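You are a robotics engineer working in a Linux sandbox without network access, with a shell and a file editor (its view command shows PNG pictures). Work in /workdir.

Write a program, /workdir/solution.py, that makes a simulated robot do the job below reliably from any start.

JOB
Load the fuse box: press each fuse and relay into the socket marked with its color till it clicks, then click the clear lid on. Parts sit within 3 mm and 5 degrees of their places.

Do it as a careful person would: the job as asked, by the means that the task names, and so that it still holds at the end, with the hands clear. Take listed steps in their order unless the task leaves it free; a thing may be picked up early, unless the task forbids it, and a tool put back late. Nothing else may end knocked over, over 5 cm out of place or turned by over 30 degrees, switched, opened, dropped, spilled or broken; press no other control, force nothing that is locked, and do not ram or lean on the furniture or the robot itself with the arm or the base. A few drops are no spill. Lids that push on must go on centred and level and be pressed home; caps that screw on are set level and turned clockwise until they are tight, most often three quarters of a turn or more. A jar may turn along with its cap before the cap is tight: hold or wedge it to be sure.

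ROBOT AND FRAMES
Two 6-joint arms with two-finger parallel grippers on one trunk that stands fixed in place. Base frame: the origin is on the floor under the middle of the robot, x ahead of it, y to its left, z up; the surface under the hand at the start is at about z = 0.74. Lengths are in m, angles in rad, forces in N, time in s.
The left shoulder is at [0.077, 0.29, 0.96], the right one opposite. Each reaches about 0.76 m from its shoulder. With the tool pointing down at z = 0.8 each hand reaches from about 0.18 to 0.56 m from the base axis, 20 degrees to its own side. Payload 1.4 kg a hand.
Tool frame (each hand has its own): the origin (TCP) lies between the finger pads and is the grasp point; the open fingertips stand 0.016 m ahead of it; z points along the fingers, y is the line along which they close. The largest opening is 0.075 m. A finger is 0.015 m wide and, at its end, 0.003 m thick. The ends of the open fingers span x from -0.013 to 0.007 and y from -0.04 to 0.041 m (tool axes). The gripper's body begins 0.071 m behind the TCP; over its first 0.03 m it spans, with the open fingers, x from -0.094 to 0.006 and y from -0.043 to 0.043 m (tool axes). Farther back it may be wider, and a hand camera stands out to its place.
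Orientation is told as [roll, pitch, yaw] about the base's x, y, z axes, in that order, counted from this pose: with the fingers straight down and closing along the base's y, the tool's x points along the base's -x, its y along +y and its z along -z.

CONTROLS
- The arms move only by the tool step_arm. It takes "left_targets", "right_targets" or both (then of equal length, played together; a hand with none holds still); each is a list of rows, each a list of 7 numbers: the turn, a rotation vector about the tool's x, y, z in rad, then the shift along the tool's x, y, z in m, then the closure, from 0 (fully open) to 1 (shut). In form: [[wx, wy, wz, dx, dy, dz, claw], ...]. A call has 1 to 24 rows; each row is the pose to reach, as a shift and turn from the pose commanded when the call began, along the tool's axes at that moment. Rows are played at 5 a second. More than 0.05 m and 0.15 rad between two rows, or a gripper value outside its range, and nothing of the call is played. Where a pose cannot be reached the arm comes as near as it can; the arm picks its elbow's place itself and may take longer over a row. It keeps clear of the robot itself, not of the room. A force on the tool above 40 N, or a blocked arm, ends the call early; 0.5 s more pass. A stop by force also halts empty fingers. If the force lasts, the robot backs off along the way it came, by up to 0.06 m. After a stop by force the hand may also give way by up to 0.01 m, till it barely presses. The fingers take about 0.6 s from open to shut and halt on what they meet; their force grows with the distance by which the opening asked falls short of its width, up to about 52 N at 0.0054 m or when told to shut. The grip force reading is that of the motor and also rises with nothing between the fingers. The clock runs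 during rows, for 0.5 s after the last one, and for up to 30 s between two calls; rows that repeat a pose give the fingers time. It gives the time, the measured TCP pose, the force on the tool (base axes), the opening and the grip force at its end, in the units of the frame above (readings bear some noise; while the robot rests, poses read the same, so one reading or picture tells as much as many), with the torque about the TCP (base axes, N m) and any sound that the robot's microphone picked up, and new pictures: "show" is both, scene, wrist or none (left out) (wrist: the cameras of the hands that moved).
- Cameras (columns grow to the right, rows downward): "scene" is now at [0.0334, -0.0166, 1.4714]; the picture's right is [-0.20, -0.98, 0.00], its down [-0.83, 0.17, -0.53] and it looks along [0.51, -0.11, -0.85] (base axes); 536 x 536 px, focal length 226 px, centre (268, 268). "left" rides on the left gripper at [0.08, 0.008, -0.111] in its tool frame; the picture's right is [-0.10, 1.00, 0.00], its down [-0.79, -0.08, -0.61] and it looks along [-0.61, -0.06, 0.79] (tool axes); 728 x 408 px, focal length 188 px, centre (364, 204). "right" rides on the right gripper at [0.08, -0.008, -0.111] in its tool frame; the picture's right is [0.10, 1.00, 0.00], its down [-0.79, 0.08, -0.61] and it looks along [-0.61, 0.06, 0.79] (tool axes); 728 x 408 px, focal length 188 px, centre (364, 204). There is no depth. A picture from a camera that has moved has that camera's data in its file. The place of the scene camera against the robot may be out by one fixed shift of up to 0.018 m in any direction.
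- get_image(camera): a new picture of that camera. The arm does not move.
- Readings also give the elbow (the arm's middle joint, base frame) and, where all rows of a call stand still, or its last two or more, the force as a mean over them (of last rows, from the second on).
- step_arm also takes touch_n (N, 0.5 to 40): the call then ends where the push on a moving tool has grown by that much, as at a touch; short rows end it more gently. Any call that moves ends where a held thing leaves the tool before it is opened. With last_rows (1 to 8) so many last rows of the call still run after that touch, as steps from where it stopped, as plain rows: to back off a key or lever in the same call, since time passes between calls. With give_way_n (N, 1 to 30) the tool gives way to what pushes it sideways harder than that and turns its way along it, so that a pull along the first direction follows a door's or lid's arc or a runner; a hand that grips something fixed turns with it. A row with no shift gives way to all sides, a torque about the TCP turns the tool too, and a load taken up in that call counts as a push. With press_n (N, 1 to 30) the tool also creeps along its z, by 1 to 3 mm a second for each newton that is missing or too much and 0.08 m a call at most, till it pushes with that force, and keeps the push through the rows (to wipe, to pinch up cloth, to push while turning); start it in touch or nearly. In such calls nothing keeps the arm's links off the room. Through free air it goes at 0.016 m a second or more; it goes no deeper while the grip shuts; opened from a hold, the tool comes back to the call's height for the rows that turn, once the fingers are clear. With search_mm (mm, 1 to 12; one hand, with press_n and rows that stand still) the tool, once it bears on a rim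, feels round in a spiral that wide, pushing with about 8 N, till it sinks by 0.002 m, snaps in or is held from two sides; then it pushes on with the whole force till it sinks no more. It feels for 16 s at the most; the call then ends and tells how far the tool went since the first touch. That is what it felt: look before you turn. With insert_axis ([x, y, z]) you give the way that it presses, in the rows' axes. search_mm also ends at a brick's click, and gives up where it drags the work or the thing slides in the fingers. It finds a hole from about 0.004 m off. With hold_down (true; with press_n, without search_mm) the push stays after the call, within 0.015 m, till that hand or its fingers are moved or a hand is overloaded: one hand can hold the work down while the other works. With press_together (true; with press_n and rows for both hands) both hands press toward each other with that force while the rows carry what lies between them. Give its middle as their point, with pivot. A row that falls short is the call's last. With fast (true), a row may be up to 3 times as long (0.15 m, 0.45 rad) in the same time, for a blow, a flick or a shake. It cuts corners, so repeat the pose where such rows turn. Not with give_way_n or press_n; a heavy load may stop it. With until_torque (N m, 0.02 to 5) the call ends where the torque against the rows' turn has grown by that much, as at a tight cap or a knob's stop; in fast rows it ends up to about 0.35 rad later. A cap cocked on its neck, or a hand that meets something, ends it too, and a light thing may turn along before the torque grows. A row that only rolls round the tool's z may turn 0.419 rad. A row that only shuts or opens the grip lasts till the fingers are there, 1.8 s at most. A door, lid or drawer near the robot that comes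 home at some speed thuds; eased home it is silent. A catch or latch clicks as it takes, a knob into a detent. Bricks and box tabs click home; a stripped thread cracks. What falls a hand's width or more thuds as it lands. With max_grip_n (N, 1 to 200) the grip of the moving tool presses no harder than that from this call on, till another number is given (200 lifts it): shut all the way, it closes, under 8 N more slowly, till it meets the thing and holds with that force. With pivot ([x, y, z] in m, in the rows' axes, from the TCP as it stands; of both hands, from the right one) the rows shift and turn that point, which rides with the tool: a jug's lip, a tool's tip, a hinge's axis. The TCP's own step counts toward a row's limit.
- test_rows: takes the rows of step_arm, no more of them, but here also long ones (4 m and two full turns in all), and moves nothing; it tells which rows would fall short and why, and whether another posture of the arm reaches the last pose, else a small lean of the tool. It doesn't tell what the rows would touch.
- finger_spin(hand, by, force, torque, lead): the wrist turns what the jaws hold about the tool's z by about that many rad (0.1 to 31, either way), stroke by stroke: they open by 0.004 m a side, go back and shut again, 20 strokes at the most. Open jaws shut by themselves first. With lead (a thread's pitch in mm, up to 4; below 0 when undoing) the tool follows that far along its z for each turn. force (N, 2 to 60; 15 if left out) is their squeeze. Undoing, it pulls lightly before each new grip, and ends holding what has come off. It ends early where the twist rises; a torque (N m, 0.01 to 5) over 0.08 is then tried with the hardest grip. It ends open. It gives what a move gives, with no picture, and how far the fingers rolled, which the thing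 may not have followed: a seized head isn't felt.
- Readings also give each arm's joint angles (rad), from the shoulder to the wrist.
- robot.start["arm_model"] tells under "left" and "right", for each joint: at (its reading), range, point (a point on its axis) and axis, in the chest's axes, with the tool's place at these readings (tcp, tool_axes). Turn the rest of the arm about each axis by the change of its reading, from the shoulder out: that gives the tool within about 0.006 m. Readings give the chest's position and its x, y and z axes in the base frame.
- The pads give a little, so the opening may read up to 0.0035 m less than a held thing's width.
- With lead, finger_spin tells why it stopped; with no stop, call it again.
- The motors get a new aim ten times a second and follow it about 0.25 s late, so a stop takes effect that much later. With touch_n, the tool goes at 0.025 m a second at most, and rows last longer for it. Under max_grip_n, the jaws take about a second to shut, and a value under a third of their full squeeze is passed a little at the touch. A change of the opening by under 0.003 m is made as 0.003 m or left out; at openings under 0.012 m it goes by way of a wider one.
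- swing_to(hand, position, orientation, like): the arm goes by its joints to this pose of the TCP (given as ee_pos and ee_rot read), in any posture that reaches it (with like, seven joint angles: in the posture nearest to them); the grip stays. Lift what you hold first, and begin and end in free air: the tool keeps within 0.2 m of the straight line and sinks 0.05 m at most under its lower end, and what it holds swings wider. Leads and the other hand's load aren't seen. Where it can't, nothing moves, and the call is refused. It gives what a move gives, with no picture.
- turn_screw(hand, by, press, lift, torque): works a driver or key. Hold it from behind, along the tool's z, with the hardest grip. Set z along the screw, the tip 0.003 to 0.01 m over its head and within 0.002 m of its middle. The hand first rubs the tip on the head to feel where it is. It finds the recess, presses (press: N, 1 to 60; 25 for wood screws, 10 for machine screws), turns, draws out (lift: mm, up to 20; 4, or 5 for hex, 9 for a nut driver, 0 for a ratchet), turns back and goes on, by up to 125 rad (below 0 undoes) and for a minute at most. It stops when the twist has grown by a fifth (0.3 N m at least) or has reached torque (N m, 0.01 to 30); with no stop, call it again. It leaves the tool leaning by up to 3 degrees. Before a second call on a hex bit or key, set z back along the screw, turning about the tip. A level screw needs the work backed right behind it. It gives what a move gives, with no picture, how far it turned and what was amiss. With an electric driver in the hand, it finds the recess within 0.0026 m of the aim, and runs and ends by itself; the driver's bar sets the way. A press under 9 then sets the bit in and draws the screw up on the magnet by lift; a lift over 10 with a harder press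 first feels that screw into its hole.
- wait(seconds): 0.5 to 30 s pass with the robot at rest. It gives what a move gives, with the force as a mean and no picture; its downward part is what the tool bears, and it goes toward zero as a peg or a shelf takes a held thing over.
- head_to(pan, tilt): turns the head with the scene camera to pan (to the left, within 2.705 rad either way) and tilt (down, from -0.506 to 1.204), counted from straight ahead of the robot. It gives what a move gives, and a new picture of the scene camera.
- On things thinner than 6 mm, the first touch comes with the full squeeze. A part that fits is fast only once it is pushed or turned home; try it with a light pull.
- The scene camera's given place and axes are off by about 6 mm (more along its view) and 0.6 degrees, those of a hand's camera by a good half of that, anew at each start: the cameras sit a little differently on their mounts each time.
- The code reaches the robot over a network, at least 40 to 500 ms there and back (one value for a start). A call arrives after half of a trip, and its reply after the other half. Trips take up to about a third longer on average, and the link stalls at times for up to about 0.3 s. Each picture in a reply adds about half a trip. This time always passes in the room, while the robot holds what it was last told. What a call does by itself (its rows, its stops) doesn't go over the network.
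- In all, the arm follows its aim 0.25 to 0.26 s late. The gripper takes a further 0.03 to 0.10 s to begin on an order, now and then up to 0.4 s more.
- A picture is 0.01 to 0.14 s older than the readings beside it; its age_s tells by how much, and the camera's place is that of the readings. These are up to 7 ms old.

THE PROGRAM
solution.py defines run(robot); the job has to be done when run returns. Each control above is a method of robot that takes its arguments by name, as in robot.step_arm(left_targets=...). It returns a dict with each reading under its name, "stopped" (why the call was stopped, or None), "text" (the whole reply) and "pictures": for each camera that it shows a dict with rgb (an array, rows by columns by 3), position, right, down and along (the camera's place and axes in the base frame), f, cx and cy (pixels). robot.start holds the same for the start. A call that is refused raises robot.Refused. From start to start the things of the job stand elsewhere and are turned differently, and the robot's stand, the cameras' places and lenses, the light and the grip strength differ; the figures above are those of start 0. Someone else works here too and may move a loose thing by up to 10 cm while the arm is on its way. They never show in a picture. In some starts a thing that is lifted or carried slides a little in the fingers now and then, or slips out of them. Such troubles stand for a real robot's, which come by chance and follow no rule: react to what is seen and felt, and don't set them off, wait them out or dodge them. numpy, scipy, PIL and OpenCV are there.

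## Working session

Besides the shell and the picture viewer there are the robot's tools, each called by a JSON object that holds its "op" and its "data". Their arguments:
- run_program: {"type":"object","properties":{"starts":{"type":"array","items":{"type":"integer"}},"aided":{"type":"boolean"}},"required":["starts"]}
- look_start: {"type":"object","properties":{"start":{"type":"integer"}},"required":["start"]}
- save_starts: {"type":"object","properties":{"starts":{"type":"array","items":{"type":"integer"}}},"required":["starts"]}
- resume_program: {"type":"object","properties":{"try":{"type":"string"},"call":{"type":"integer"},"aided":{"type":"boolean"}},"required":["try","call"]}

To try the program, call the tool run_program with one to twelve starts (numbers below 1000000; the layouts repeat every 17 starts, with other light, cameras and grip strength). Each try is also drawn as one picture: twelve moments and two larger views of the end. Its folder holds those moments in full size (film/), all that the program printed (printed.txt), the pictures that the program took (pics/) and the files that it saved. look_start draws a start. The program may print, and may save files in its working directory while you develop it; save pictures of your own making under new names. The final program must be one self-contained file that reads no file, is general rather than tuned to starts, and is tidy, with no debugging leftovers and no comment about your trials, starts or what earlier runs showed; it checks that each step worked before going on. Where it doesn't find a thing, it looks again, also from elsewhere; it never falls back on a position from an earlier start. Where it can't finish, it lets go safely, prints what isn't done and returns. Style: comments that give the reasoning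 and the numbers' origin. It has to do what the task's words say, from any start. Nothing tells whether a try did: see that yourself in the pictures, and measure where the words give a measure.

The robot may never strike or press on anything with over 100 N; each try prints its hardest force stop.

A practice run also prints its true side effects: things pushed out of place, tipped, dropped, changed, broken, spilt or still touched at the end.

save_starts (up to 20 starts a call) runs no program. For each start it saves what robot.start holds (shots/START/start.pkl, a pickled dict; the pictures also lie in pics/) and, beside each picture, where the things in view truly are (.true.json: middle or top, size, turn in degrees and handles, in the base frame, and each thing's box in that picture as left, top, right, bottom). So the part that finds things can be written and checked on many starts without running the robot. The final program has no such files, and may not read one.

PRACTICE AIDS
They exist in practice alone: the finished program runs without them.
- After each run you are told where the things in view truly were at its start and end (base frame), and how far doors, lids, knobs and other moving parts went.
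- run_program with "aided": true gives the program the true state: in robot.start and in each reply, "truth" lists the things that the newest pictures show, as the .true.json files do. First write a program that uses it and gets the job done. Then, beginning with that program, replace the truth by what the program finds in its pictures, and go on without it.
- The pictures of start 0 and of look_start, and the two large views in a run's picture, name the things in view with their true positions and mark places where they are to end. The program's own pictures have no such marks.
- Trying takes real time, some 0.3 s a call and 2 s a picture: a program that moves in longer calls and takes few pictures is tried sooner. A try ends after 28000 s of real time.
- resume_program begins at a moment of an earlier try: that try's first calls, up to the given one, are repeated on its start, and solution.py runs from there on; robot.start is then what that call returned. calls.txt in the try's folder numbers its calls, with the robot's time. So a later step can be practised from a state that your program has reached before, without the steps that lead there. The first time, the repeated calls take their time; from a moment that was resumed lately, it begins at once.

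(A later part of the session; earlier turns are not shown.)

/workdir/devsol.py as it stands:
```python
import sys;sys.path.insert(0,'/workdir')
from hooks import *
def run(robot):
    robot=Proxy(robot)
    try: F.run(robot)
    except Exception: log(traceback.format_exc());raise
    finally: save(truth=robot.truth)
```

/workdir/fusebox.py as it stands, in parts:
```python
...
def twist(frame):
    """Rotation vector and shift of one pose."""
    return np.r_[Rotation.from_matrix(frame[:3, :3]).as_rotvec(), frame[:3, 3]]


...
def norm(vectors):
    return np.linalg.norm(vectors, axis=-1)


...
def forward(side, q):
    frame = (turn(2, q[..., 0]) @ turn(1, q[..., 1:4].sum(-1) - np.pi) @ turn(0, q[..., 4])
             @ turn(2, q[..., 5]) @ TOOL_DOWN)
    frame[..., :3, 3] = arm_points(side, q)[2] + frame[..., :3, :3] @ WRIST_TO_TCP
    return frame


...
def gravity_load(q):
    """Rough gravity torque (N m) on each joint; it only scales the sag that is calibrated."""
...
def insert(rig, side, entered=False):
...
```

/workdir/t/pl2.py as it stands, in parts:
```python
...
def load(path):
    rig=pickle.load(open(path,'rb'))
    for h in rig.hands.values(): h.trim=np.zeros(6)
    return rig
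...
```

{"op": "run_program", "data": {"starts": [40,41,42,43,44,45,46,47,48,49,50,55], "aided": true}}

```text
start 40: the program ran to its end; ended at 1515 s after 691 calls; force stops 0; side effects: none; picture: runs/024_start40/film.png
truly, at the start (base frame, m): yellow maxi fuse middle [0.515, 0.095, 0.774], turned -90.0 degrees; green maxi fuse middle [0.375, -0.035, 0.744], turned 93.0 degrees; orange maxi fuse middle [0.655, -0.223, 0.759], turned 40.0 degrees; red maxi fuse middle [0.478, 0.189, 0.744], turned 126.0 degrees; blue maxi fuse middle [0.378, -0.005, 0.745], turned 104.0 degrees; brown maxi fuse middle [0.651, 0.181, 0.744], turned 67.0 degrees; white maxi fuse middle [0.366, -0.147, 0.744], turned -9.0 degrees; purple maxi fuse middle [0.529, 0.179, 0.744], turned -31.0 degrees; horn relay middle [0.617, 0.218, 0.754], turned 75.0 degrees; fan relay middle [0.621, -0.144, 0.769], turned 179.0 degrees; pump relay middle [0.656, 0.094, 0.769], turned -149.0 degrees; fuse box lid middle [0.53, -0.5, 0.786], turned 158.0 degrees; black fuse panel middle [0.505, -0.18, 0.775], turned -90.0 degrees; fuse box parts board middle [0.545, -0.18, 0.754], turned -90.0 degrees; mailer leaflet middle [0.617, 0.71, 0.913], turned -90.0 degrees
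truly, at the end (base frame, m): yellow maxi fuse middle [0.487, -0.086, 0.8], turned -90.0 degrees; green maxi fuse middle [0.486, -0.113, 0.8], turned 90.0 degrees; orange maxi fuse middle [0.487, -0.14, 0.8], turned 90.0 degrees; red maxi fuse middle [0.487, -0.167, 0.8], turned -90.0 degrees; blue maxi fuse middle [0.487, -0.194, 0.8], turned -90.0 degrees; brown maxi fuse middle [0.487, -0.221, 0.8], turned -90.0 degrees; white maxi fuse middle [0.487, -0.248, 0.8], turned 90.0 degrees; purple maxi fuse middle [0.487, -0.275, 0.8], turned -90.0 degrees; horn relay middle [0.536, -0.11, 0.803], turned 90.0 degrees; fan relay middle [0.536, -0.18, 0.803], turned -90.0 degrees; pump relay middle [0.536, -0.25, 0.803], turned -90.0 degrees; fuse box lid middle [0.505, -0.18, 0.816], turned -90.0 degrees; black fuse panel middle [0.505, -0.18, 0.775], turned -90.0 degrees; fuse box parts board middle [0.545, -0.18, 0.754], turned -90.0 degrees
All fuses and relays are in, and the lid is on.

start 41: the program ran to its end; ended at 1447 s after 650 calls; force stops 0; side effects: none; picture: runs/024_start41/film.png
truly, at the start (base frame, m): yellow maxi fuse middle [0.515, 0.095, 0.774], turned -90.0 degrees; green maxi fuse middle [0.398, -0.091, 0.759], turned -169.0 degrees; orange maxi fuse middle [0.622, -0.118, 0.759], turned 7.0 degrees; red maxi fuse middle [0.374, -0.06, 0.744], turned 93.0 degrees; blue maxi fuse middle [0.363, -0.026, 0.744], turned -166.0 degrees; brown maxi fuse middle [0.515, 0.058, 0.774], turned -90.0 degrees; white maxi fuse middle [0.372, 0.057, 0.744], turned 121.0 degrees; purple maxi fuse middle [0.608, 0.18, 0.744], turned 134.0 degrees; horn relay middle [0.677, 0.138, 0.769], turned -86.0 degrees; fan relay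 middle [0.649, -0.237, 0.769], turned -135.0 degrees; pump relay middle [0.663, 0.073, 0.769], turned 153.0 degrees; fuse box lid middle [0.542, -0.507, 0.786], turned -95.0 degrees; black fuse panel middle [0.505, -0.18, 0.775], turned -90.0 degrees; fuse box parts board middle [0.545, -0.18, 0.754], turned -90.0 degrees; mailer leaflet middle [0.617, 0.71, 0.913], turned -90.0 degrees
truly, at the end (base frame, m): yellow maxi fuse middle [0.487, -0.085, 0.8], turned -90.0 degrees; green maxi fuse middle [0.487, -0.112, 0.8], turned -90.0 degrees; orange maxi fuse middle [0.487, -0.139, 0.8], turned -90.0 degrees; red maxi fuse middle [0.487, -0.166, 0.8], turned 90.0 degrees; blue maxi fuse middle [0.487, -0.193, 0.8], turned -90.0 degrees; brown maxi fuse middle [0.487, -0.22, 0.8], turned -90.0 degrees; white maxi fuse middle [0.486, -0.247, 0.8], turned 90.0 degrees; purple maxi fuse middle [0.486, -0.274, 0.8], turned 90.0 degrees; horn relay middle [0.537, -0.11, 0.803], turned 90.0 degrees; fan relay middle [0.536, -0.18, 0.803], turned -90.0 degrees; pump relay middle [0.536, -0.25, 0.803], turned 90.0 degrees; fuse box lid middle [0.505, -0.18, 0.816], turned 90.0 degrees; black fuse panel middle [0.505, -0.18, 0.775], turned -90.0 degrees; fuse box parts board middle [0.545, -0.18, 0.754], turned -90.0 degrees
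All fuses and relays are in, and the lid is on.

start 42: the program ran to its end; ended at 1734 s after 725 calls; force stops 0; side effects: none; picture: runs/024_start42/film.png
truly, at the start (base frame, m): yellow maxi fuse middle [0.662, 0.109, 0.759], turned 104.0 degrees; green maxi fuse middle [0.368, -0.04, 0.744], turned 119.0 degrees; orange maxi fuse middle [0.65, -0.094, 0.759], turned -98.0 degrees; red maxi fuse middle [0.445, 0.132, 0.774], turned -90.0 degrees; blue maxi fuse middle [0.404, -0.04, 0.759], turned -163.0 degrees; brown maxi fuse middle [0.674, 0.069, 0.759], turned -116.0 degrees; white maxi fuse middle [0.417, 0.177, 0.744], turned -15.0 degrees; purple maxi fuse middle [0.488, 0.184, 0.744], turned 59.0 degrees; horn relay middle [0.545, 0.203, 0.754], turned 104.0 degrees; fan relay middle [0.655, -0.283, 0.769], turned 119.0 degrees; pump relay middle [0.58, 0.207, 0.758], turned -163.0 degrees; fuse box lid middle [0.485, -0.51, 0.78], turned 155.0 degrees; black fuse panel middle [0.505, -0.18, 0.775], turned -90.0 degrees; fuse box parts board middle [0.545, -0.18, 0.754], turned -90.0 degrees
truly, at the end (base frame, m): yellow maxi fuse middle [0.487, -0.085, 0.8], turned -90.0 degrees; green maxi fuse middle [0.487, -0.112, 0.8], turned 90.0 degrees; orange maxi fuse middle [0.487, -0.139, 0.8], turned -90.0 degrees; red maxi fuse middle [0.488, -0.166, 0.8], turned -90.0 degrees; blue maxi fuse middle [0.487, -0.193, 0.8], turned 90.0 degrees; brown maxi fuse middle [0.488, -0.22, 0.8], turned 90.0 degrees; white maxi fuse middle [0.488, -0.247, 0.8], turned 90.0 degrees; purple maxi fuse middle [0.487, -0.274, 0.8], turned -90.0 degrees; horn relay middle [0.537, -0.11, 0.803], turned 90.0 degrees; fan relay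 middle [0.537, -0.18, 0.803], turned -90.0 degrees; pump relay middle [0.537, -0.25, 0.803], turned 90.0 degrees; fuse box lid middle [0.506, -0.18, 0.816], turned -90.0 degrees; black fuse panel middle [0.506, -0.18, 0.775], turned -90.0 degrees; fuse box parts board middle [0.545, -0.18, 0.754], turned -90.0 degrees
the fan relay is not where it was
the fan relay cannot be handed over as it is held
All fuses and relays are in, and the lid is on.

start 43: the program ran to its end; ended at 1300 s after 654 calls; force stops 0; side effects: none; picture: runs/024_start43/film.png
truly, at the start (base frame, m): yellow maxi fuse middle [0.515, 0.195, 0.774], turned -90.0 degrees; green maxi fuse middle [0.369, -0.026, 0.744], turned -110.0 degrees; orange maxi fuse middle [0.627, 0.045, 0.759], turned -49.0 degrees; red maxi fuse middle [0.359, 0.113, 0.744], turned -7.0 degrees; blue maxi fuse middle [0.376, 0.171, 0.744], turned -58.0 degrees; brown maxi fuse middle [0.651, 0.207, 0.759], turned 9.0 degrees; white maxi fuse middle [0.397, 0.064, 0.759], turned -165.0 degrees; purple maxi fuse middle [0.612, 0.278, 0.744], turned 8.0 degrees; horn relay middle [0.647, 0.151, 0.769], turned -100.0 degrees; fan relay middle [0.597, 0.12, 0.776], turned -90.0 degrees; pump relay middle [0.523, 0.31, 0.754], turned 82.0 degrees; fuse box lid middle [0.497, -0.365, 0.786], turned 79.0 degrees; black fuse panel middle [0.505, -0.08, 0.775], turned -90.0 degrees; fuse box parts board middle [0.545, -0.08, 0.754], turned -90.0 degrees
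truly, at the end (base frame, m): yellow maxi fuse middle [0.488, 0.015, 0.8], turned -90.0 degrees; green maxi fuse middle [0.487, -0.012, 0.8], turned 90.0 degrees; orange maxi fuse middle [0.488, -0.039, 0.8], turned 90.0 degrees; red maxi fuse middle [0.488, -0.066, 0.8], turned 90.0 degrees; blue maxi fuse middle [0.487, -0.093, 0.8], turned -90.0 degrees; brown maxi fuse middle [0.487, -0.12, 0.8], turned 90.0 degrees; white maxi fuse middle [0.487, -0.147, 0.8], turned 90.0 degrees; purple maxi fuse middle [0.487, -0.174, 0.8], turned 90.0 degrees; horn relay middle [0.537, -0.01, 0.803], turned -90.0 degrees; fan relay middle [0.537, -0.08, 0.803], turned -90.0 degrees; pump relay middle [0.537, -0.15, 0.803], turned 90.0 degrees; fuse box lid middle [0.506, -0.08, 0.816], turned -90.0 degrees; black fuse panel middle [0.506, -0.08, 0.775], turned -90.0 degrees
All fuses and relays are in, and the lid is on.

start 44: the program ran to its end; ended at 2165 s after 1065 calls; force stops 1, the hardest at 40 N; side effects: none; picture: runs/024_start44/film.png
truly, at the start (base frame, m): yellow maxi fuse middle [0.545, 0.23, 0.744], turned -55.0 degrees; green maxi fuse middle [0.378, -0.008, 0.744], turned 81.0 degrees; orange maxi fuse middle [0.671, 0.053, 0.759], turned -178.0 degrees; red maxi fuse middle [0.366, 0.026, 0.744], turned 178.0 degrees; blue maxi fuse middle [0.367, 0.122, 0.744], turned -102.0 degrees; brown maxi fuse middle [0.648, 0.155, 0.759], turned -176.0 degrees; white maxi fuse middle [0.403, -0.048, 0.759], turned -168.0 degrees; purple maxi fuse middle [0.515, 0.182, 0.774], turned -90.0 degrees; horn relay middle [0.685, 0.158, 0.769], turned -14.0 degrees; fan relay middle [0.617, -0.062, 0.769], turned 70.0 degrees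; pump relay middle [0.633, 0.249, 0.754], turned 86.0 degrees; fuse box lid middle [0.509, -0.439, 0.786], turned -90.0 degrees; black fuse panel middle [0.505, -0.13, 0.775], turned -90.0 degrees; fuse box parts board middle [0.545, -0.13, 0.754], turned -90.0 degrees
truly, at the end (base frame, m): yellow maxi fuse middle [0.545, 0.23, 0.744], turned -55.0 degrees; green maxi fuse middle [0.487, -0.063, 0.8], turned 90.0 degrees; orange maxi fuse middle [0.487, -0.09, 0.8], turned 90.0 degrees; red maxi fuse middle [0.487, -0.117, 0.8], turned 90.0 degrees; blue maxi fuse middle [0.487, -0.144, 0.8], turned -90.0 degrees; brown maxi fuse middle [0.487, -0.171, 0.8], turned -90.0 degrees; white maxi fuse middle [0.487, -0.198, 0.8], turned 90.0 degrees; purple maxi fuse middle [0.487, -0.225, 0.8], turned 90.0 degrees; horn relay middle [0.536, -0.06, 0.803], turned 90.0 degrees; fan relay middle [0.536, -0.13, 0.803], turned 90.0 degrees; pump relay middle [0.536, -0.2, 0.803], turned 90.0 degrees; fuse box lid middle [0.509, -0.439, 0.786], turned -90.0 degrees; black fuse panel middle [0.505, -0.13, 0.775], turned -90.0 degrees; fuse box parts board middle [0.545, -0.13, 0.754], turned -90.0 degrees
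no clear path for the left arm
the orange fuse is not where it was
the orange fuse is not where it was
the orange fuse is not where it was
the left fingers came down on something beside the horn relay
the left fingers came down on something beside the horn relay
the left fingers came down on something beside the horn relay
the left fingers came down on something beside the horn relay
the yellow fuse is nowhere to be seen
the yellow fuse is nowhere to be seen
the left fingers came down on something beside the yellow fuse
the left fingers came down on something beside the yellow fuse
the left fingers came down on something beside the horn relay
the left fingers came down on something beside the horn relay
the left fingers came down on something beside the horn relay
the left fingers came down on something beside the yellow fuse
the left fingers came down on something beside the yellow fuse
the left fingers came down on something beside the yellow fuse
the left fingers came down on something beside the yellow fuse
the left fingers came down on something beside the yellow fuse
the left fingers came down on something beside the yellow fuse
the left fingers came down on something beside the yellow fuse
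the left fingers came down on something beside the yellow fuse
Not clicked in: yellow fuse, clear lid

start 45: the program ran to its end; ended at 1635 s after 739 calls; force stops 0; side effects: none; picture: runs/024_start45/film.png
truly, at the start (base frame, m): yellow maxi fuse middle [0.515, 0.145, 0.774], turned -90.0 degrees; green maxi fuse middle [0.346, 0.077, 0.744], turned 101.0 degrees; orange maxi fuse middle [0.597, -0.084, 0.761], turned 14.0 degrees; red maxi fuse middle [0.401, -0.084, 0.759], turned -157.0 degrees; blue maxi fuse middle [0.395, 0.083, 0.759], turned 170.0 degrees; brown maxi fuse middle [0.663, 0.125, 0.759], turned -91.0 degrees; white maxi fuse middle [0.379, 0.02, 0.744], turned -64.0 degrees; purple maxi fuse middle [0.533, 0.226, 0.744], turned -110.0 degrees; horn relay middle [0.597, 0.126, 0.776], turned -90.0 degrees; fan relay middle [0.649, -0.043, 0.769], turned -124.0 degrees; pump relay middle [0.667, 0.191, 0.769], turned -40.0 degrees; fuse box lid middle [0.522, -0.447, 0.786], turned -125.0 degrees; black fuse panel middle [0.505, -0.13, 0.775], turned -90.0 degrees; fuse box parts board middle [0.545, -0.13, 0.754], turned -90.0 degrees
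truly, at the end (base frame, m): yellow maxi fuse middle [0.488, -0.035, 0.8], turned -90.0 degrees; green maxi fuse middle [0.487, -0.062, 0.8], turned 90.0 degrees; orange maxi fuse middle [0.488, -0.089, 0.8], turned 90.0 degrees; red maxi fuse middle [0.488, -0.116, 0.8], turned -90.0 degrees; blue maxi fuse middle [0.488, -0.143, 0.8], turned 90.0 degrees; brown maxi fuse middle [0.488, -0.17, 0.8], turned -90.0 degrees; white maxi fuse middle [0.488, -0.197, 0.8], turned -90.0 degrees; purple maxi fuse middle [0.488, -0.224, 0.8], turned 90.0 degrees; horn relay middle [0.536, -0.06, 0.803], turned -90.0 degrees; fan relay middle [0.537, -0.13, 0.803], turned -90.0 degrees; pump relay middle [0.537, -0.2, 0.803], turned 90.0 degrees; fuse box lid middle [0.506, -0.13, 0.816], turned -90.0 degrees; black fuse panel middle [0.506, -0.13, 0.775], turned -90.0 degrees; fuse box parts board middle [0.545, -0.13, 0.754], turned -90.0 degrees
the orange fuse is not where it was
the left fingers did not shut on the white fuse
the brown fuse is not where it was
All fuses and relays are in, and the lid is on.

start 46: the program ran to its end; ended at 1476 s after 741 calls; force stops 0; side effects: none; picture: runs/024_start46/film.png
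truly, at the start (base frame, m): yellow maxi fuse middle [0.515, 0.095, 0.774], turned -90.0 degrees; green maxi fuse middle [0.367, 0.049, 0.744], turned -38.0 degrees; orange maxi fuse middle [0.602, -0.199, 0.759], turned 86.0 degrees; red maxi fuse middle [0.369, -0.054, 0.744], turned 104.0 degrees; blue maxi fuse middle [0.375, -0.107, 0.744], turned -96.0 degrees; brown maxi fuse middle [0.526, 0.188, 0.744], turned 151.0 degrees; white maxi fuse middle [0.448, 0.178, 0.744], turned -85.0 degrees; purple maxi fuse middle [0.515, 0.132, 0.774], turned -90.0 degrees; horn relay middle [0.729, 0.136, 0.754], turned 26.0 degrees; fan relay middle [0.64, -0.226, 0.769], turned 169.0 degrees; pump relay middle [0.597, 0.132, 0.776], turned -90.0 degrees; fuse box lid middle [0.515, -0.526, 0.784], turned -19.0 degrees; black fuse panel middle [0.505, -0.18, 0.775], turned -90.0 degrees; fuse box parts board middle [0.545, -0.18, 0.754], turned -90.0 degrees
truly, at the end (base frame, m): yellow maxi fuse middle [0.488, -0.085, 0.8], turned -90.0 degrees; green maxi fuse middle [0.487, -0.112, 0.8], turned -90.0 degrees; orange maxi fuse middle [0.488, -0.139, 0.8], turned -90.0 degrees; red maxi fuse middle [0.488, -0.166, 0.8], turned -90.0 degrees; blue maxi fuse middle [0.488, -0.193, 0.8], turned -90.0 degrees; brown maxi fuse middle [0.487, -0.22, 0.8], turned 90.0 degrees; white maxi fuse middle [0.487, -0.247, 0.8], turned 90.0 degrees; purple maxi fuse middle [0.487, -0.274, 0.8], turned -90.0 degrees; horn relay middle [0.536, -0.11, 0.803], turned -90.0 degrees; fan relay middle [0.537, -0.18, 0.803], turned -90.0 degrees; pump relay middle [0.536, -0.25, 0.803], turned 90.0 degrees; fuse box lid middle [0.506, -0.18, 0.816], turned 90.0 degrees; black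 fuse panel middle [0.506, -0.18, 0.775], turned -90.0 degrees; fuse box parts board middle [0.545, -0.18, 0.754], turned -90.0 degrees
the right hand met something
All fuses and relays are in, and the lid is on.

start 47: the program ran to its end; ended at 1851 s after 878 calls; force stops 0; side effects: none; picture: runs/024_start47/film.png
truly, at the start (base frame, m): yellow maxi fuse middle [0.515, 0.095, 0.774], turned -90.0 degrees; green maxi fuse middle [0.383, 0.095, 0.751], turned 171.0 degrees; orange maxi fuse middle [0.564, -0.019, 0.759], turned 6.0 degrees; red maxi fuse middle [0.444, 0.178, 0.744], turned -53.0 degrees; blue maxi fuse middle [0.376, -0.101, 0.744], turned 15.0 degrees; brown maxi fuse middle [0.538, 0.175, 0.744], turned 99.0 degrees; white maxi fuse middle [0.385, -0.058, 0.751], turned -178.0 degrees; purple maxi fuse middle [0.515, 0.132, 0.774], turned -90.0 degrees; horn relay middle [0.655, 0.094, 0.769], turned 168.0 degrees; fan relay middle [0.65, -0.04, 0.769], turned 177.0 degrees; pump relay middle [0.618, 0.186, 0.754], turned -176.0 degrees; fuse box lid middle [0.523, -0.492, 0.786], turned -2.0 degrees; black fuse panel middle [0.505, -0.18, 0.775], turned -90.0 degrees; fuse box parts board middle [0.545, -0.18, 0.754], turned -90.0 degrees
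truly, at the end (base frame, m): yellow maxi fuse middle [0.487, -0.085, 0.8], turned 90.0 degrees; green maxi fuse middle [0.487, -0.112, 0.8], turned -90.0 degrees; orange maxi fuse middle [0.487, -0.139, 0.8], turned -90.0 degrees; red maxi fuse middle [0.487, -0.166, 0.8], turned 90.0 degrees; blue maxi fuse middle [0.487, -0.193, 0.8], turned -90.0 degrees; brown maxi fuse middle [0.487, -0.22, 0.8], turned -90.0 degrees; white maxi fuse middle [0.488, -0.247, 0.8], turned 90.0 degrees; purple maxi fuse middle [0.488, -0.274, 0.801], turned -90.0 degrees; horn relay middle [0.536, -0.11, 0.803], turned 90.0 degrees; fan relay middle [0.537, -0.18, 0.803], turned 90.0 degrees; pump relay middle [0.537, -0.25, 0.803], turned 90.0 degrees; fuse box lid middle [0.505, -0.18, 0.816], turned 90.0 degrees; black fuse panel middle [0.505, -0.18, 0.775], turned -90.0 degrees; fuse box parts board middle [0.545, -0.18, 0.754], turned -90.0 degrees
the pump relay slipped out of the right hand
the left fingers came down on something beside the white fuse
the left fingers came down on something beside the blue fuse
the left fingers came down on something beside the blue fuse
the left fingers came down on something beside the blue fuse
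the orange fuse is not where it was
All fuses and relays are in, and the lid is on.

start 48: the program ran to its end; ended at 1639 s after 826 calls; force stops 0; side effects: none; picture: runs/024_start48/film.png
truly, at the start (base frame, m): yellow maxi fuse middle [0.554, 0.276, 0.751], turned 117.0 degrees; green maxi fuse middle [0.397, 0.172, 0.759], turned 176.0 degrees; orange maxi fuse middle [0.673, -0.077, 0.759], turned 114.0 degrees; red maxi fuse middle [0.403, 0.259, 0.759], turned 124.0 degrees; blue maxi fuse middle [0.469, 0.269, 0.752], turned 87.0 degrees; brown maxi fuse middle [0.649, 0.272, 0.752], turned 68.0 degrees; white maxi fuse middle [0.379, -0.012, 0.744], turned -154.0 degrees; purple maxi fuse middle [0.515, 0.232, 0.774], turned -90.0 degrees; horn relay middle [0.597, 0.176, 0.776], turned -90.0 degrees; fan relay middle [0.613, 0.073, 0.769], turned 147.0 degrees; pump relay middle [0.67, 0.199, 0.769], turned -114.0 degrees; fuse box lid middle [0.512, -0.368, 0.786], turned 84.0 degrees; black fuse panel middle [0.505, -0.08, 0.775], turned -90.0 degrees; fuse box parts board middle [0.545, -0.08, 0.754], turned -90.0 degrees
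truly, at the end (base frame, m): yellow maxi fuse middle [0.488, 0.015, 0.8], turned 90.0 degrees; green maxi fuse middle [0.488, -0.012, 0.8], turned 90.0 degrees; orange maxi fuse middle [0.487, -0.039, 0.8], turned 90.0 degrees; red maxi fuse middle [0.487, -0.066, 0.8], turned 90.0 degrees; blue maxi fuse middle [0.488, -0.093, 0.8], turned 90.0 degrees; brown maxi fuse middle [0.487, -0.12, 0.8], turned -90.0 degrees; white maxi fuse middle [0.487, -0.147, 0.8], turned -90.0 degrees; purple maxi fuse middle [0.488, -0.174, 0.8], turned -90.0 degrees; horn relay middle [0.536, -0.01, 0.803], turned -90.0 degrees; fan relay middle [0.536, -0.08, 0.803], turned 90.0 degrees; pump relay middle [0.537, -0.15, 0.803], turned -90.0 degrees; fuse box lid middle [0.506, -0.08, 0.816], turned -90.0 degrees; black fuse panel middle [0.506, -0.08, 0.775], turned -90.0 degrees
the fan relay does not find its socket
All fuses and relays are in, and the lid is on.

start 49: the program ran to its end; ended at 1678 s after 765 calls; force stops 0; side effects: none; picture: runs/024_start49/film.png
truly, at the start (base frame, m): yellow maxi fuse middle [0.515, 0.095, 0.774], turned -90.0 degrees; green maxi fuse middle [0.403, -0.069, 0.759], turned -166.0 degrees; orange maxi fuse middle [0.61, -0.042, 0.759], turned 118.0 degrees; red maxi fuse middle [0.371, 0.056, 0.744], turned 174.0 degrees; blue maxi fuse middle [0.38, -0.117, 0.751], turned 157.0 degrees; brown maxi fuse middle [0.663, 0.103, 0.759], turned 12.0 degrees; white maxi fuse middle [0.42, 0.174, 0.752], turned 104.0 degrees; purple maxi fuse middle [0.515, 0.132, 0.774], turned -90.0 degrees; horn relay middle [0.511, 0.197, 0.754], turned 107.0 degrees; fan relay middle [0.668, -0.03, 0.769], turned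 178.0 degrees; pump relay middle [0.662, 0.154, 0.769], turned 111.0 degrees; fuse box lid middle [0.571, -0.518, 0.786], turned -77.0 degrees; black fuse panel middle [0.505, -0.18, 0.775], turned -90.0 degrees; fuse box parts board middle [0.545, -0.18, 0.754], turned -90.0 degrees
truly, at the end (base frame, m): yellow maxi fuse middle [0.488, -0.085, 0.8], turned -90.0 degrees; green maxi fuse middle [0.488, -0.112, 0.801], turned -90.0 degrees; orange maxi fuse middle [0.488, -0.139, 0.8], turned 90.0 degrees; red maxi fuse middle [0.488, -0.166, 0.8], turned 90.0 degrees; blue maxi fuse middle [0.488, -0.193, 0.8], turned -90.0 degrees; brown maxi fuse middle [0.488, -0.22, 0.8], turned -90.0 degrees; white maxi fuse middle [0.488, -0.247, 0.801], turned 90.0 degrees; purple maxi fuse middle [0.488, -0.274, 0.8], turned -90.0 degrees; horn relay middle [0.536, -0.11, 0.803], turned -90.0 degrees; fan relay middle [0.536, -0.18, 0.803], turned 90.0 degrees; pump relay middle [0.536, -0.25, 0.803], turned 90.0 degrees; fuse box lid middle [0.506, -0.18, 0.816], turned 90.0 degrees; black fuse panel middle [0.506, -0.18, 0.775], turned -90.0 degrees; fuse box parts board middle [0.545, -0.18, 0.754], turned -90.0 degrees
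the fan relay is not where it was
the fan relay is not where it was
the left fingers did not shut on the white fuse
the fan relay is not where it was
the fan relay is not where it was
the fan relay is not where it was
the fan relay is not where it was
the fan relay is not where it was
the fan relay is not where it was
All fuses and relays are in, and the lid is on.

start 50: the program ran to its end; ended at 1730 s after 893 calls; force stops 0; side effects: none; picture: runs/024_start50/film.png
truly, at the start (base frame, m): yellow maxi fuse middle [0.523, 0.173, 0.751], turned 110.0 degrees; green maxi fuse middle [0.394, 0.07, 0.759], turned -176.0 degrees; orange maxi fuse middle [0.623, -0.205, 0.759], turned -53.0 degrees; red maxi fuse middle [0.377, -0.115, 0.744], turned 29.0 degrees; blue maxi fuse middle [0.401, -0.258, 0.759], turned -180.0 degrees; brown maxi fuse middle [0.641, 0.18, 0.744], turned 129.0 degrees; white maxi fuse middle [0.354, 0.069, 0.744], turned 8.0 degrees; purple maxi fuse middle [0.568, 0.19, 0.744], turned -171.0 degrees; horn relay middle [0.73, 0.091, 0.754], turned -5.0 degrees; fan relay middle [0.625, -0.251, 0.769], turned -99.0 degrees; pump relay middle [0.597, 0.132, 0.776], turned -90.0 degrees; fuse box lid middle [0.552, -0.536, 0.785], turned -68.0 degrees; black fuse panel middle [0.505, -0.18, 0.775], turned -90.0 degrees; fuse box parts board middle [0.545, -0.18, 0.754], turned -90.0 degrees
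truly, at the end (base frame, m): yellow maxi fuse middle [0.487, -0.085, 0.8], turned 90.0 degrees; green maxi fuse middle [0.487, -0.112, 0.8], turned 90.0 degrees; orange maxi fuse middle [0.487, -0.139, 0.8], turned -90.0 degrees; red maxi fuse middle [0.487, -0.166, 0.8], turned -90.0 degrees; blue maxi fuse middle [0.487, -0.193, 0.8], turned -90.0 degrees; brown maxi fuse middle [0.487, -0.22, 0.8], turned 90.0 degrees; white maxi fuse middle [0.487, -0.247, 0.8], turned 90.0 degrees; purple maxi fuse middle [0.486, -0.274, 0.8], turned -90.0 degrees; horn relay middle [0.536, -0.11, 0.803], turned 90.0 degrees; fan relay middle [0.536, -0.18, 0.803], turned 90.0 degrees; pump relay middle [0.535, -0.25, 0.803], turned 90.0 degrees; fuse box lid middle [0.505, -0.18, 0.816], turned 90.0 degrees; black fuse panel middle [0.505, -0.18, 0.775], turned -90.0 degrees; fuse box parts board middle [0.545, -0.18, 0.754], turned -90.0 degrees
the purple fuse cannot be handed over as it is held
All fuses and relays are in, and the lid is on.

start 55: the program ran to its end; ended at 1510 s after 741 calls; force stops 0; side effects: none; picture: runs/024_start55/film.png
truly, at the start (base frame, m): yellow maxi fuse middle [0.515, 0.095, 0.774], turned -90.0 degrees; green maxi fuse middle [0.405, -0.067, 0.759], turned -151.0 degrees; orange maxi fuse middle [0.627, -0.228, 0.759], turned 64.0 degrees; red maxi fuse middle [0.405, -0.131, 0.759], turned 145.0 degrees; blue maxi fuse middle [0.399, 0.008, 0.759], turned -168.0 degrees; brown maxi fuse middle [0.513, 0.177, 0.744], turned -15.0 degrees; white maxi fuse middle [0.361, 0.065, 0.744], turned -112.0 degrees; purple maxi fuse middle [0.515, 0.132, 0.774], turned -90.0 degrees; horn relay middle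 [0.753, 0.122, 0.758], turned -5.0 degrees; fan relay middle [0.67, 0.044, 0.769], turned 2.0 degrees; pump relay middle [0.65, 0.085, 0.769], turned -8.0 degrees; fuse box lid middle [0.524, -0.476, 0.786], turned 54.0 degrees; black fuse panel middle [0.505, -0.18, 0.775], turned -90.0 degrees; fuse box parts board middle [0.545, -0.18, 0.754], turned -90.0 degrees; mailer leaflet middle [0.617, 0.71, 0.913], turned -90.0 degrees
truly, at the end (base frame, m): yellow maxi fuse middle [0.487, -0.085, 0.8], turned -90.0 degrees; green maxi fuse middle [0.488, -0.112, 0.8], turned -90.0 degrees; orange maxi fuse middle [0.488, -0.139, 0.8], turned 90.0 degrees; red maxi fuse middle [0.488, -0.166, 0.8], turned 90.0 degrees; blue maxi fuse middle [0.489, -0.193, 0.801], turned 90.0 degrees; brown maxi fuse middle [0.488, -0.22, 0.8], turned 90.0 degrees; white maxi fuse middle [0.488, -0.247, 0.8], turned 90.0 degrees; purple maxi fuse middle [0.488, -0.274, 0.8], turned 90.0 degrees; horn relay middle [0.537, -0.11, 0.803], turned 90.0 degrees; fan relay middle [0.537, -0.18, 0.803], turned 90.0 degrees; pump relay middle [0.537, -0.25, 0.803], turned -90.0 degrees; fuse box lid middle [0.506, -0.18, 0.816], turned 90.0 degrees; black fuse panel middle [0.506, -0.18, 0.775], turned -90.0 degrees; fuse box parts board middle [0.545, -0.18, 0.754], turned -90.0 degrees
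the left fingers came down on something beside the pump relay
the pump relay cannot be handed over as it is held
All fuses and relays are in, and the lid is on.
```

```bash
cd /workdir; awk '{if($2>m)m=$2}END{print m}' mem.log; grep -v "measure\|push\|take w\|passed\|snap" runs/024_start44/log.txt | awk -F'[[ ]' '$2>330' | cut -c1-190 | sed -n 1,95p
```

```text
2015
[333 727]  picked w28.3 at[-139.  253.  -17.] e[1.  0.9 0. ] tilt 89.8/90
[366 784]  SEATED blue fuse at[-17. -14.   4.] e[ 0.9  0.3 -0.5] tilt 0.0/2
[371 794] INSPECT fan relay v90-91 q0.88 at[-173.  324.  -41.] e[1.6 1.7 0. ] tilt 90.0/90
[371 794]  pick left w28 s8 m3.4 y[-1.  0.  0.] z[-0. -1. -0.] p[ 0.  4. -6.] ()
[377 804]    settle l 3 [ 3.1 -0.   0.8] [ -4.1  13.8  -4.9   0.9 -17.8  -3.3]
[380 808]  picked w26.9 at[-176.  324.   -6.] e[1.1 2.3 1.3] tilt 89.9/90
[385 816]   reorient [1 0 0 0 0 1] [[202, 57], [-134, 5], [0, 6]]
[403 847]    settle r 4 [-2.2 -1.1 -2.2] [-0.9 -4.5 -2.2 -5.5  1.5 -2. ]
[406 855]    FEEL at[33. -1. 13.] e[ 0.9 -1.1 -0. ] tilt 0.7/2 [-0.6 -0.4  0.3] False
[414 864]  SEATED fan relay at[32. -0.  7.] e[ 1.  -0.2 -0.5] tilt 0.0/2
[419 876] INSPECT red fuse v101-102 q1.25 at[-139.  156.  -51.] e[ 0.4 -0.1  0.4] tilt 90.0/90
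[419 876]  pick left w29 s5 m2.0 y[ 1. -0.  0.] z[-0.  -0.9  0.5] p[  0.  15. -12.] ()
[428 891]  picked w28.0 at[-136.  156.  -17.] e[ 1.6 -0.4  0.8] tilt 90.2/90
[460 940]  SEATED red fuse at[-17.  13.   4.] e[ 1.   0.3 -0.5] tilt 0.0/1
[471 964] INSPECT orange fuse v112-116 q0.91 at[168. 183. -36.] e[ 1.7 -0.2  0.4] tilt 90.0/90
[471 964]  pick left w29 s8 m2.1 y[ 1. -0.  0.] z[-0.  -0.8  0.6] p[  0.  13. -11.] ()
[475 973] >> the orange fuse is not where it was
[483 996] INSPECT orange fuse v118-120 q1.02 at[168. 184. -36.] e[1.6 0.6 0.4] tilt 90.0/90
[483 996]  pick left w29 s8 m2.1 y[ 1. -0.  0.] z[-0.  -0.8  0.6] p[  0.  13. -11.] ()
[486 1001] >> the orange fuse is not where it was
[498 1034] INSPECT orange fuse v122-126 q0.83 at[167. 183. -36.] e[ 1.2 -0.3  0.4] tilt 90.0/90
[498 1034]  pick left w29 s8 m2.1 y[ 1. -0.  0.] z[-0.  -0.8  0.6] p[  0.  13. -11.] ()
[501 1041] >> the orange fuse is not where it was
[508 1059] INSPECT orange fuse v128-130 q0.97 at[167. 183. -36.] e[1.2 0.1 0.4] tilt 90.0/90
[508 1059]  pick left w29 s8 m2.1 y[ 1. -0.  0.] z[-0.  -0.8  0.6] p[  0.  13. -11.] ()
[518 1076]  picked w28.0 at[168. 183.  13.] e[ 9.  -5.2  3.4] tilt 89.7/90
[547 1123]  SEATED orange fuse at[-17.  40.   4.] e[ 2.   0.3 -0.5] tilt 0.0/1
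[552 1132] INSPECT green fuse v140-141 q0.92 at[-125.  123.  -51.] e[ 0.8 -0.3  0.4] tilt 90.0/90
[552 1132]  pick right w34 s8 m2.1 y[ 0. -0. -1.] z[ 0.2 -1.   0. ] p[-12.  14.  -6.] (20,)
[560 1152]  picked w33.3 at[-126.  121.  -16.] e[0.8 0.2 0.4] tilt 89.7/90
[565 1163]  laid at[-203.  205.  -51.] e[2.1 1.4 0.4] tilt 90.0/90
[571 1180] INSPECT green fuse v143-144 q0.82 at[-206.  204.  -51.] e[-1.  -0.2  0.4] tilt 90.0/90
[571 1180]  pick left w29 s8 m2.2 y[-1.  0.  0.] z[-0.  -1.  -0.2] p[ 0. 14. -7.] ()
[581 1199]  picked w28.0 at[-204.  202.  -16.] e[ 0.8 -0.6  0.6] tilt 89.9/90
[607 1251]    FEEL at[-16.  67.  10.] e[1.1 0.5 0.3] tilt 0.6/0 [ 1.1  0.2 -0.2] False
[615 1261]  SEATED green fuse at[-17.  67.   4.] e[ 1.   0.3 -0.5] tilt 0.0/0
[620 1272] INSPECT horn relay v154-155 q0.62 at[181. 289. -26.] e[1.  0.9 0. ] tilt 90.0/90
[620 1272]  pick left w37 s8 m2.7 y[-0.  0.  1.] z[0.6 0.8 0. ] p[-1. -6. -6.] (20,)
[626 1283]    settle l 3 [-2.3  2.9  3.7] [-15.6  30.  -30.   -9.2 -28.5   1.3]
[628 1286]    settle l 2 [-0.1  0.6  7.1] [-17.4  30.  -30.   -7.3 -30.    1.7]
[628 1286] >> the left fingers came down on something beside the horn relay
[634 1302] INSPECT horn relay v157-158 q0.70 at[181. 290. -26.] e[ 1.1  1.6 -0. ] tilt 90.0/90
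[634 1302]  pick left w37 s8 m2.8 y[-0. -0.  1.] z[-0.6 -0.8 -0. ] p[ 3.  4. -6.] (20,)
[640 1314]    settle l 3 [0.6 3.7 7.2] [-17.3  30.  -30.   -8.  -30.    2.5]
[642 1317]    settle l 2 [-0.5  2.   4.7] [-19.1  30.  -30.   -5.9 -30.    3.2]
[642 1317] >> the left fingers came down on something beside the horn relay
[650 1336] INSPECT horn relay v160-162 q0.59 at[180. 289. -26.] e[ 0.4  1.1 -0. ] tilt 90.0/90
[650 1336]  pick left w37 s8 m2.7 y[-0. -0.  1.] z[-0.6 -0.8 -0. ] p[-1.  3. -6.] (20,)
[656 1348]    settle l 3 [0.2 2.2 7.4] [-15.2  30.  -30.   -6.1 -30.    2.6]
[658 1351]    settle l 2 [2.5 0.9 5.9] [-16.5  30.  -28.5  -4.2 -30.    3.4]
[658 1351] >> the left fingers came down on something beside the horn relay
[664 1367] INSPECT horn relay v164-165 q0.56 at[182. 287. -26.] e[ 1.6 -0.9 -0. ] tilt 90.0/90
[664 1367]  pick left w37 s8 m2.7 y[-0. -0.  1.] z[-0.6 -0.8 -0. ] p[-1.  3. -6.] (20,)
[670 1379]    settle l 3 [-0.8  4.4  6.1] [-14.3  30.  -30.   -7.5 -30.    0.9]
[672 1382]    settle l 2 [1.8 1.  6.9] [-17.4  30.  -30.   -2.9 -30.    1.8]
[672 1382] >> the left fingers came down on something beside the horn relay
[678 1394]  search yellow fuse q0.09
[711 1449] >> the yellow fuse is nowhere to be seen
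[712 1453]  search yellow fuse q0.09
[736 1500]  found at[ 40. 360. -48.] e[ 0.5 -0.   3.3] tilt 98.5/90
[744 1520]  search yellow fuse q0.07
[779 1586] >> the yellow fuse is nowhere to be seen
[780 1591]  search yellow fuse q0.07
[806 1643]  found at[ 41. 361. -51.] e[1.4 1.3 0.4] tilt 90.0/90
[811 1655] INSPECT yellow fuse v215-228 q1.50 at[ 41. 362. -51.] e[1.1 1.5 0.4] tilt 90.0/90
[811 1655]  pick left w34 s8 m2.5 y[-0.  0.  1.] z[-0. -1.  0.] p[-2. 13. -6.] (20,)
[817 1666]    settle l 3 [-0.7  1.5  6.9] [-15.7  30.  -30.  -11.7 -22.5 -19.3]
[819 1669]    settle l 2 [1.9 0.7 8.7] [-17.   30.  -30.   -5.2 -26.3 -19.6]
[819 1669] >> the left fingers came down on something beside the yellow fuse
[825 1684] INSPECT yellow fuse v230-231 q1.41 at[ 41. 362. -51.] e[1.1 2.4 0.4] tilt 90.0/90
[825 1684]  pick left w34 s8 m2.6 y[-0.  0.  1.] z[-0. -1.  0.] p[ 1. 12. -6.] (20,)
[831 1696]    settle l 3 [2.  2.7 7.2] [-17.2  30.  -30.  -12.  -23.2 -20. ]
[833 1699]    settle l 2 [1.5 1.1 8.2] [-17.5  30.  -30.   -5.2 -28.6 -18.8]
[833 1699] >> the left fingers came down on something beside the yellow fuse
[841 1719] INSPECT horn relay v233-235 q0.67 at[182. 288. -26.] e[2.  0.2 0. ] tilt 90.0/90
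[841 1719]  pick left w37 s8 m2.7 y[-0.  0.  1.] z[-0.6 -0.8  0. ] p[-1.  3. -6.] (20,)
[847 1730]    settle l 3 [-0.2  3.   6. ] [-16.6  30.  -30.  -11.3 -30.    0.5]
[849 1733]    settle l 2 [ 0.9 -0.1  5.8] [-17.3  30.  -30.   -5.2 -30.    2.1]
[849 1733] >> the left fingers came down on something beside the horn relay
[858 1754] INSPECT horn relay v237-239 q0.55 at[180. 289. -26.] e[ 0.4  1.  -0. ] tilt 90.0/90
[858 1754]  pick left w37 s8 m2.7 y[0. 0. 1.] z[ 0.6  0.8 -0. ] p[ 0. -5. -6.] (20,)
[864 1766]    settle l 3 [-0.3  3.3  4.2] [-16.6  30.  -27.6  -4.4 -30.    1.1]
[866 1769]    settle l 2 [-1.   1.1  5. ] [-18.3  30.  -30.   -3.  -30.    2. ]
[866 1769] >> the left fingers came down on something beside the horn relay
[874 1786] INSPECT horn relay v241-243 q0.67 at[183. 289. -26.] e[2.7 1.2 0. ] tilt 90.0/90
[874 1786]  pick left w37 s8 m2.7 y[-0. -0.  1.] z[0.6 0.8 0. ] p[-1. -6. -6.] (20,)
[880 1796]    settle l 3 [0.  2.9 6.5] [-16.9  30.  -26.5 -10.8 -30.    1.3]
[882 1799]    settle l 2 [0.5 0.8 7.5] [-17.5  30.  -30.   -1.8 -30.    3.2]
[882 1799] >> the left fingers came down on something beside the horn relay
[888 1814] INSPECT horn relay v245-246 q0.66 at[180. 288. -26.] e[0.3 0.3 0. ] tilt 90.0/90
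[888 1814]  pick left w37 s8 m2.6 y[-0.  0.  1.] z[-0.6 -0.8  0. ] p[ 3.  8. -6.] (20,)
[894 1824]    settle l 3 [-2.6  5.5  2.9] [-13.5  30.  -30.   -5.6 -30.    1.5]
[896 1827]    settle l 2 [-2.   2.7  4.1] [-17.3  30.  -30.   -3.6 -30.    2.2]
[898 1830]  picked w36.4 at[178. 289.  14.] e[0.3 0.1 0.5] tilt 89.9/90
[903 1841]  laid at[-192.  148.  -41.] e[ 4.3 -4.1  0. ] tilt 90.0/90
```

```bash
cd /workdir; cat > t/dr.py <<'P'
import sys,glob,pickle,numpy as np
sys.path.insert(0,'/workdir');import fusebox as F
np.set_printoptions(precision=1,suppress=True,linewidth=220)
S=pickle.load(open(glob.glob('runs/'+sys.argv[1])[0]+'/log.pkl','rb'))['sends']
H=F.Hand
for side in F.SIDES:
    s=[x for x in S if x['side']==side and not x['push'] and len(x['aims'])>1];E=[]
    for x in s:
        goal=x['aims'][-1]-x['heading']*(H.DEAD_BAND+H.BAND_PER_LOAD*abs(F.gravity_load(x['q'])))
        a,b=F.forward(side,goal),F.forward(side,x['q'])
        E.append(np.r_[F.twist(F.inv(a)@b),F.twist(b@F.inv(a))[:3],(b-a)[:3,3]]*1e3)
    E=np.array(E)
    for i in range(0,len(s),30): print(side[0],s[i]['n'],np.median(E[i:i+30],0),'sd',E[i:i+30].std(0)[[3,4,5,9,10,11]],sum(x['lost'] for x in s[i:i+30]))
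P
./py t/dr.py 024_start44
```

```text
l 2 [ 0.5  1.1 -1.7  0.1 -0.1  1.1  2.9  3.6  0.2 -0.5  0.4 -1.4] sd [1.2 2.1 1.1 1.1 1.5 1.6] 0
l 110 [-1.2  2.3 -1.2  1.3  0.6  0.8  2.3  3.5  1.3 -0.3  1.3 -1.5] sd [2.  1.7 1.1 1.6 1.2 1.6] 0
l 225 [-1.2  2.1 -1.1  0.9 -0.3  0.8  1.1  3.5  0.6 -0.8  0.8 -1.6] sd [2.1 2.6 1.6 1.6 1.3 2.5] 0
l 333 [ -7.1 -18.8  -7.   -3.9   0.5  -1.7  13.1 -13.2  15.8   2.5   3.1   1.8] sd [4.1 2.3 2.3 3.6 2.5 2.5] 0
l 464 [-21.4 -19.3  -6.9  -4.1   6.8  -4.2  15.8 -16.1  27.6   3.4   9.9   7.2] sd [8.3 7.3 4.1 3.9 4.6 5.7] 0
l 529 [-26.3  -5.3 -12.5  -0.4   4.1  -7.3  17.4 -17.4  31.6   2.2   3.    5.9] sd [7.1 7.3 5.8 4.9 8.  6.1] 0
l 638 [-44.2 -14.2 -10.1  -8.9  15.6 -12.4  21.7 -15.2  41.3  -0.1  17.   14. ] sd [8.2 7.4 3.6 3.7 6.3 2.5] 0
l 679 [  2.8 -21.5 -31.9  -3.7   3.2 -13.2  19.6 -19.6  40.6  -2.5   7.5  11.5] sd [6.9 3.9 5.3 6.4 4.4 4.2] 0
l 764 [ 11.9 -24.4 -38.5 -11.8  -1.8 -13.8  21.4 -16.8  41.7  -2.7  11.8  14.2] sd [9.8 5.  3.5 4.3 6.2 3.1] 0
l 838 [-44.9 -17.1 -10.5  -9.9  15.9 -12.   21.4 -16.3  41.6   0.4  17.5  14. ] sd [8.6 8.6 3.  3.4 5.4 4.1] 0
l 883 [-30.  -19.8 -19.3 -10.4   2.1 -13.5  22.  -18.1  40.5  -2.4  12.2  13.3] sd [7.7 7.1 4.4 4.4 6.1 5.4] 0
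l 928 [ -4.1 -24.  -32.2 -10.5   1.1 -14.6  21.6 -17.1  41.1  -2.5  11.9  13.5] sd [7.6 4.8 4.1 5.1 5.6 3.9] 0
l 971 [  7.4 -25.9 -36.9 -11.    0.9 -13.1  22.5 -17.5  40.5  -2.7  11.4  12.6] sd [8.9 3.8 3.9 5.4 5.4 4.4] 0
l 1039 [ 12.7 -24.4 -38.6 -11.9   0.1 -13.2  20.6 -17.7  40.7  -2.1  11.5  13.5] sd [6.6 3.1 2.1 3.6 5.3 1.5] 0
r 4 [-1.3  3.3 -1.3  1.1  0.5  0.8 -0.9  3.5  0.  -0.4 -0.4 -1.4] sd [2.4 1.3 1.6 1.6 1.5 2.3] 0
r 127 [-0.9  2.2  1.1  1.   0.3  0.9 -1.   5.4  0.3 -0.8 -0.4 -1.4] sd [1.2 1.4 1.3 0.9 1.1 1.3] 0
r 263 [ 2.   2.  -0.1  1.   0.   0.2 -1.9  3.4  0.1 -0.7 -0.3 -0.9] sd [1.5 1.2 1.1 1.4 1.  1.4] 0
r 396 [ 3.2  2.2 -0.3  1.1 -0.4  1.  -3.5  3.1 -0.6 -0.7 -0.2 -1.6] sd [1.4 1.  1.2 1.  1.  1.5] 0
r 547 [ 4.1  2.8 -0.8  0.7 -0.5  1.  -4.2  4.1  0.8 -0.7 -0.4 -1.5] sd [1.7 1.5 1.1 1.2 1.4 1.4] 0
r 729 [ 1.3  1.   0.6  0.5  0.4  0.9 -0.5  1.5 -0.9 -0.7 -0.  -1.3] sd [1.  1.  1.1 0.9 0.9 1.1] 0
```

```bash
cd /workdir; cat > t/dr2.py <<'P'
import sys,glob,pickle,numpy as np
sys.path.insert(0,'/workdir');import fusebox as F
np.set_printoptions(precision=2,suppress=True,linewidth=220)
H=F.Hand
for d in sorted(glob.glob('runs/'+sys.argv[1])):
  S=pickle.load(open(d+'/log.pkl','rb'))['sends']
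  for side in F.SIDES:
    s=[x for x in S if x['side']==side and not x['push'] and len(x['aims'])>1];E=[]
    for x in s:
        goal=x['aims'][-1]-x['heading']*(H.DEAD_BAND+H.BAND_PER_LOAD*abs(F.gravity_load(x['q'])))
        a,b=F.forward(side,goal),F.forward(side,x['q'])
        E.append(F.twist(b@F.inv(a))[:3]*1e3)
    E=np.array(E);J=np.array([0]*5+[F.norm(np.median(E[i:i+7],0)-np.median(E[max(0,i-7):i],0)) for i in range(5,len(E)-4)]+[0]*4)
    if len(sys.argv)>2 and side=='left':
        for x,e in zip(s,E):
            if int(sys.argv[2])<=x['n']<=int(sys.argv[3]): print(x['n'],len(x['aims']),e.round(),x['aims'].min(0),x['aims'].max(0),x['aims'][-1])
    print(d[-7:],side,'max',F.norm(np.array([np.median(E[i:i+15],0) for i in range(len(E)-15)])).max().round(),[(s[i]['n'],int(J[i])) for i in range(len(J)) if J[i]>12 and J[i]==J[max(0,i-6):i+6].max()])
P
./py t/dr2.py '024*'; ./py t/dr2.py 024_start44 318 345
```

```text
start40 left max 9.0 []
start40 right max 15.0 [(662, 15)]
start41 left max 8.0 []
start41 right max 15.0 [(449, 12), (624, 19)]
start42 left max 7.0 []
start42 right max 13.0 [(702, 20)]
start43 left max 8.0 []
start43 right max 8.0 []
start44 left max 53.0 [(370, 22), (393, 17), (512, 17), (617, 18), (820, 12), (893, 13), (901, 14)]
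start44 right max 9.0 []
start45 left max 17.0 [(352, 16)]
start45 right max 17.0 [(716, 21)]
start46 left max 19.0 [(458, 17), (673, 15)]
start46 right max 18.0 [(625, 13), (697, 16), (710, 15)]
start47 left max 39.0 [(128, 13), (180, 12), (377, 22), (399, 25), (740, 12)]
start47 right max 10.0 [(852, 14)]
start48 left max 13.0 [(379, 12)]
start48 right max 15.0 [(803, 18)]
start49 left max 17.0 []
start49 right max 15.0 [(740, 20)]
start50 left max 37.0 [(366, 17), (526, 14)]
start50 right max 15.0 [(868, 20)]
start55 left max 21.0 [(606, 12)]
start55 right max 13.0 [(716, 14)]
323 14 [19. 33.  5.] [-0.49  0.84  1.08  0.58 -0.81 -1.24] [-0.44  0.89  1.46  1.18 -0.72  0.17] [-0.49  0.88  1.46  1.18 -0.72 -1.24]
325 15 [ 1.  4. -3.] [-0.77  0.25  1.49 -0.1  -0.7  -1.16] [-0.51  0.86  2.4   1.13  0.04 -0.2 ] [-0.77  0.25  2.4  -0.1   0.04 -0.2 ]
328 11 [4. 4. 3.] [-0.75  0.28  1.93 -0.04 -0.03 -1.03] [-0.66  0.53  2.37  0.6   0.02 -0.25] [-0.66  0.53  1.93  0.6  -0.03 -1.03]
330 5 [5. 0. 0.] [-0.66  0.54  1.95  0.49 -0.03 -1.03] [-0.66  0.59  1.97  0.56 -0.03 -1.03] [-0.66  0.59  1.97  0.49 -0.03 -1.03]
331 4 [ 2. -3.  1.] [-0.66  0.59  1.97  0.45 -0.03 -1.04] [-0.66  0.62  1.98  0.48 -0.03 -1.03] [-0.66  0.62  1.98  0.45 -0.03 -1.04]
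333 6 [ 7.  2. -0.] [-0.66  0.5   1.93  0.48 -0.03 -1.04] [-0.66  0.58  1.96  0.59 -0.03 -1.03] [-0.66  0.5   1.93  0.59 -0.03 -1.04]
335 26 [8. 6. 1.] [-0.65  0.54  1.6   0.6  -1.06 -0.99] [-0.28  0.78  1.93  0.91 -0.05  0.82] [-0.28  0.78  1.6   0.91 -1.06  0.82]
345 6 [-3.  5. -2.] [-0.27  0.78  1.48  0.93 -1.04  0.64] [-0.18  0.8   1.6   1.16 -1.01  0.8 ] [-0.18  0.8   1.48  1.16 -1.01  0.64]
start44 left max 53.0 [(370, 22), (393, 17), (512, 17), (617, 18), (820, 12), (893, 13), (901, 14)]
start44 right max 9.0 []
```

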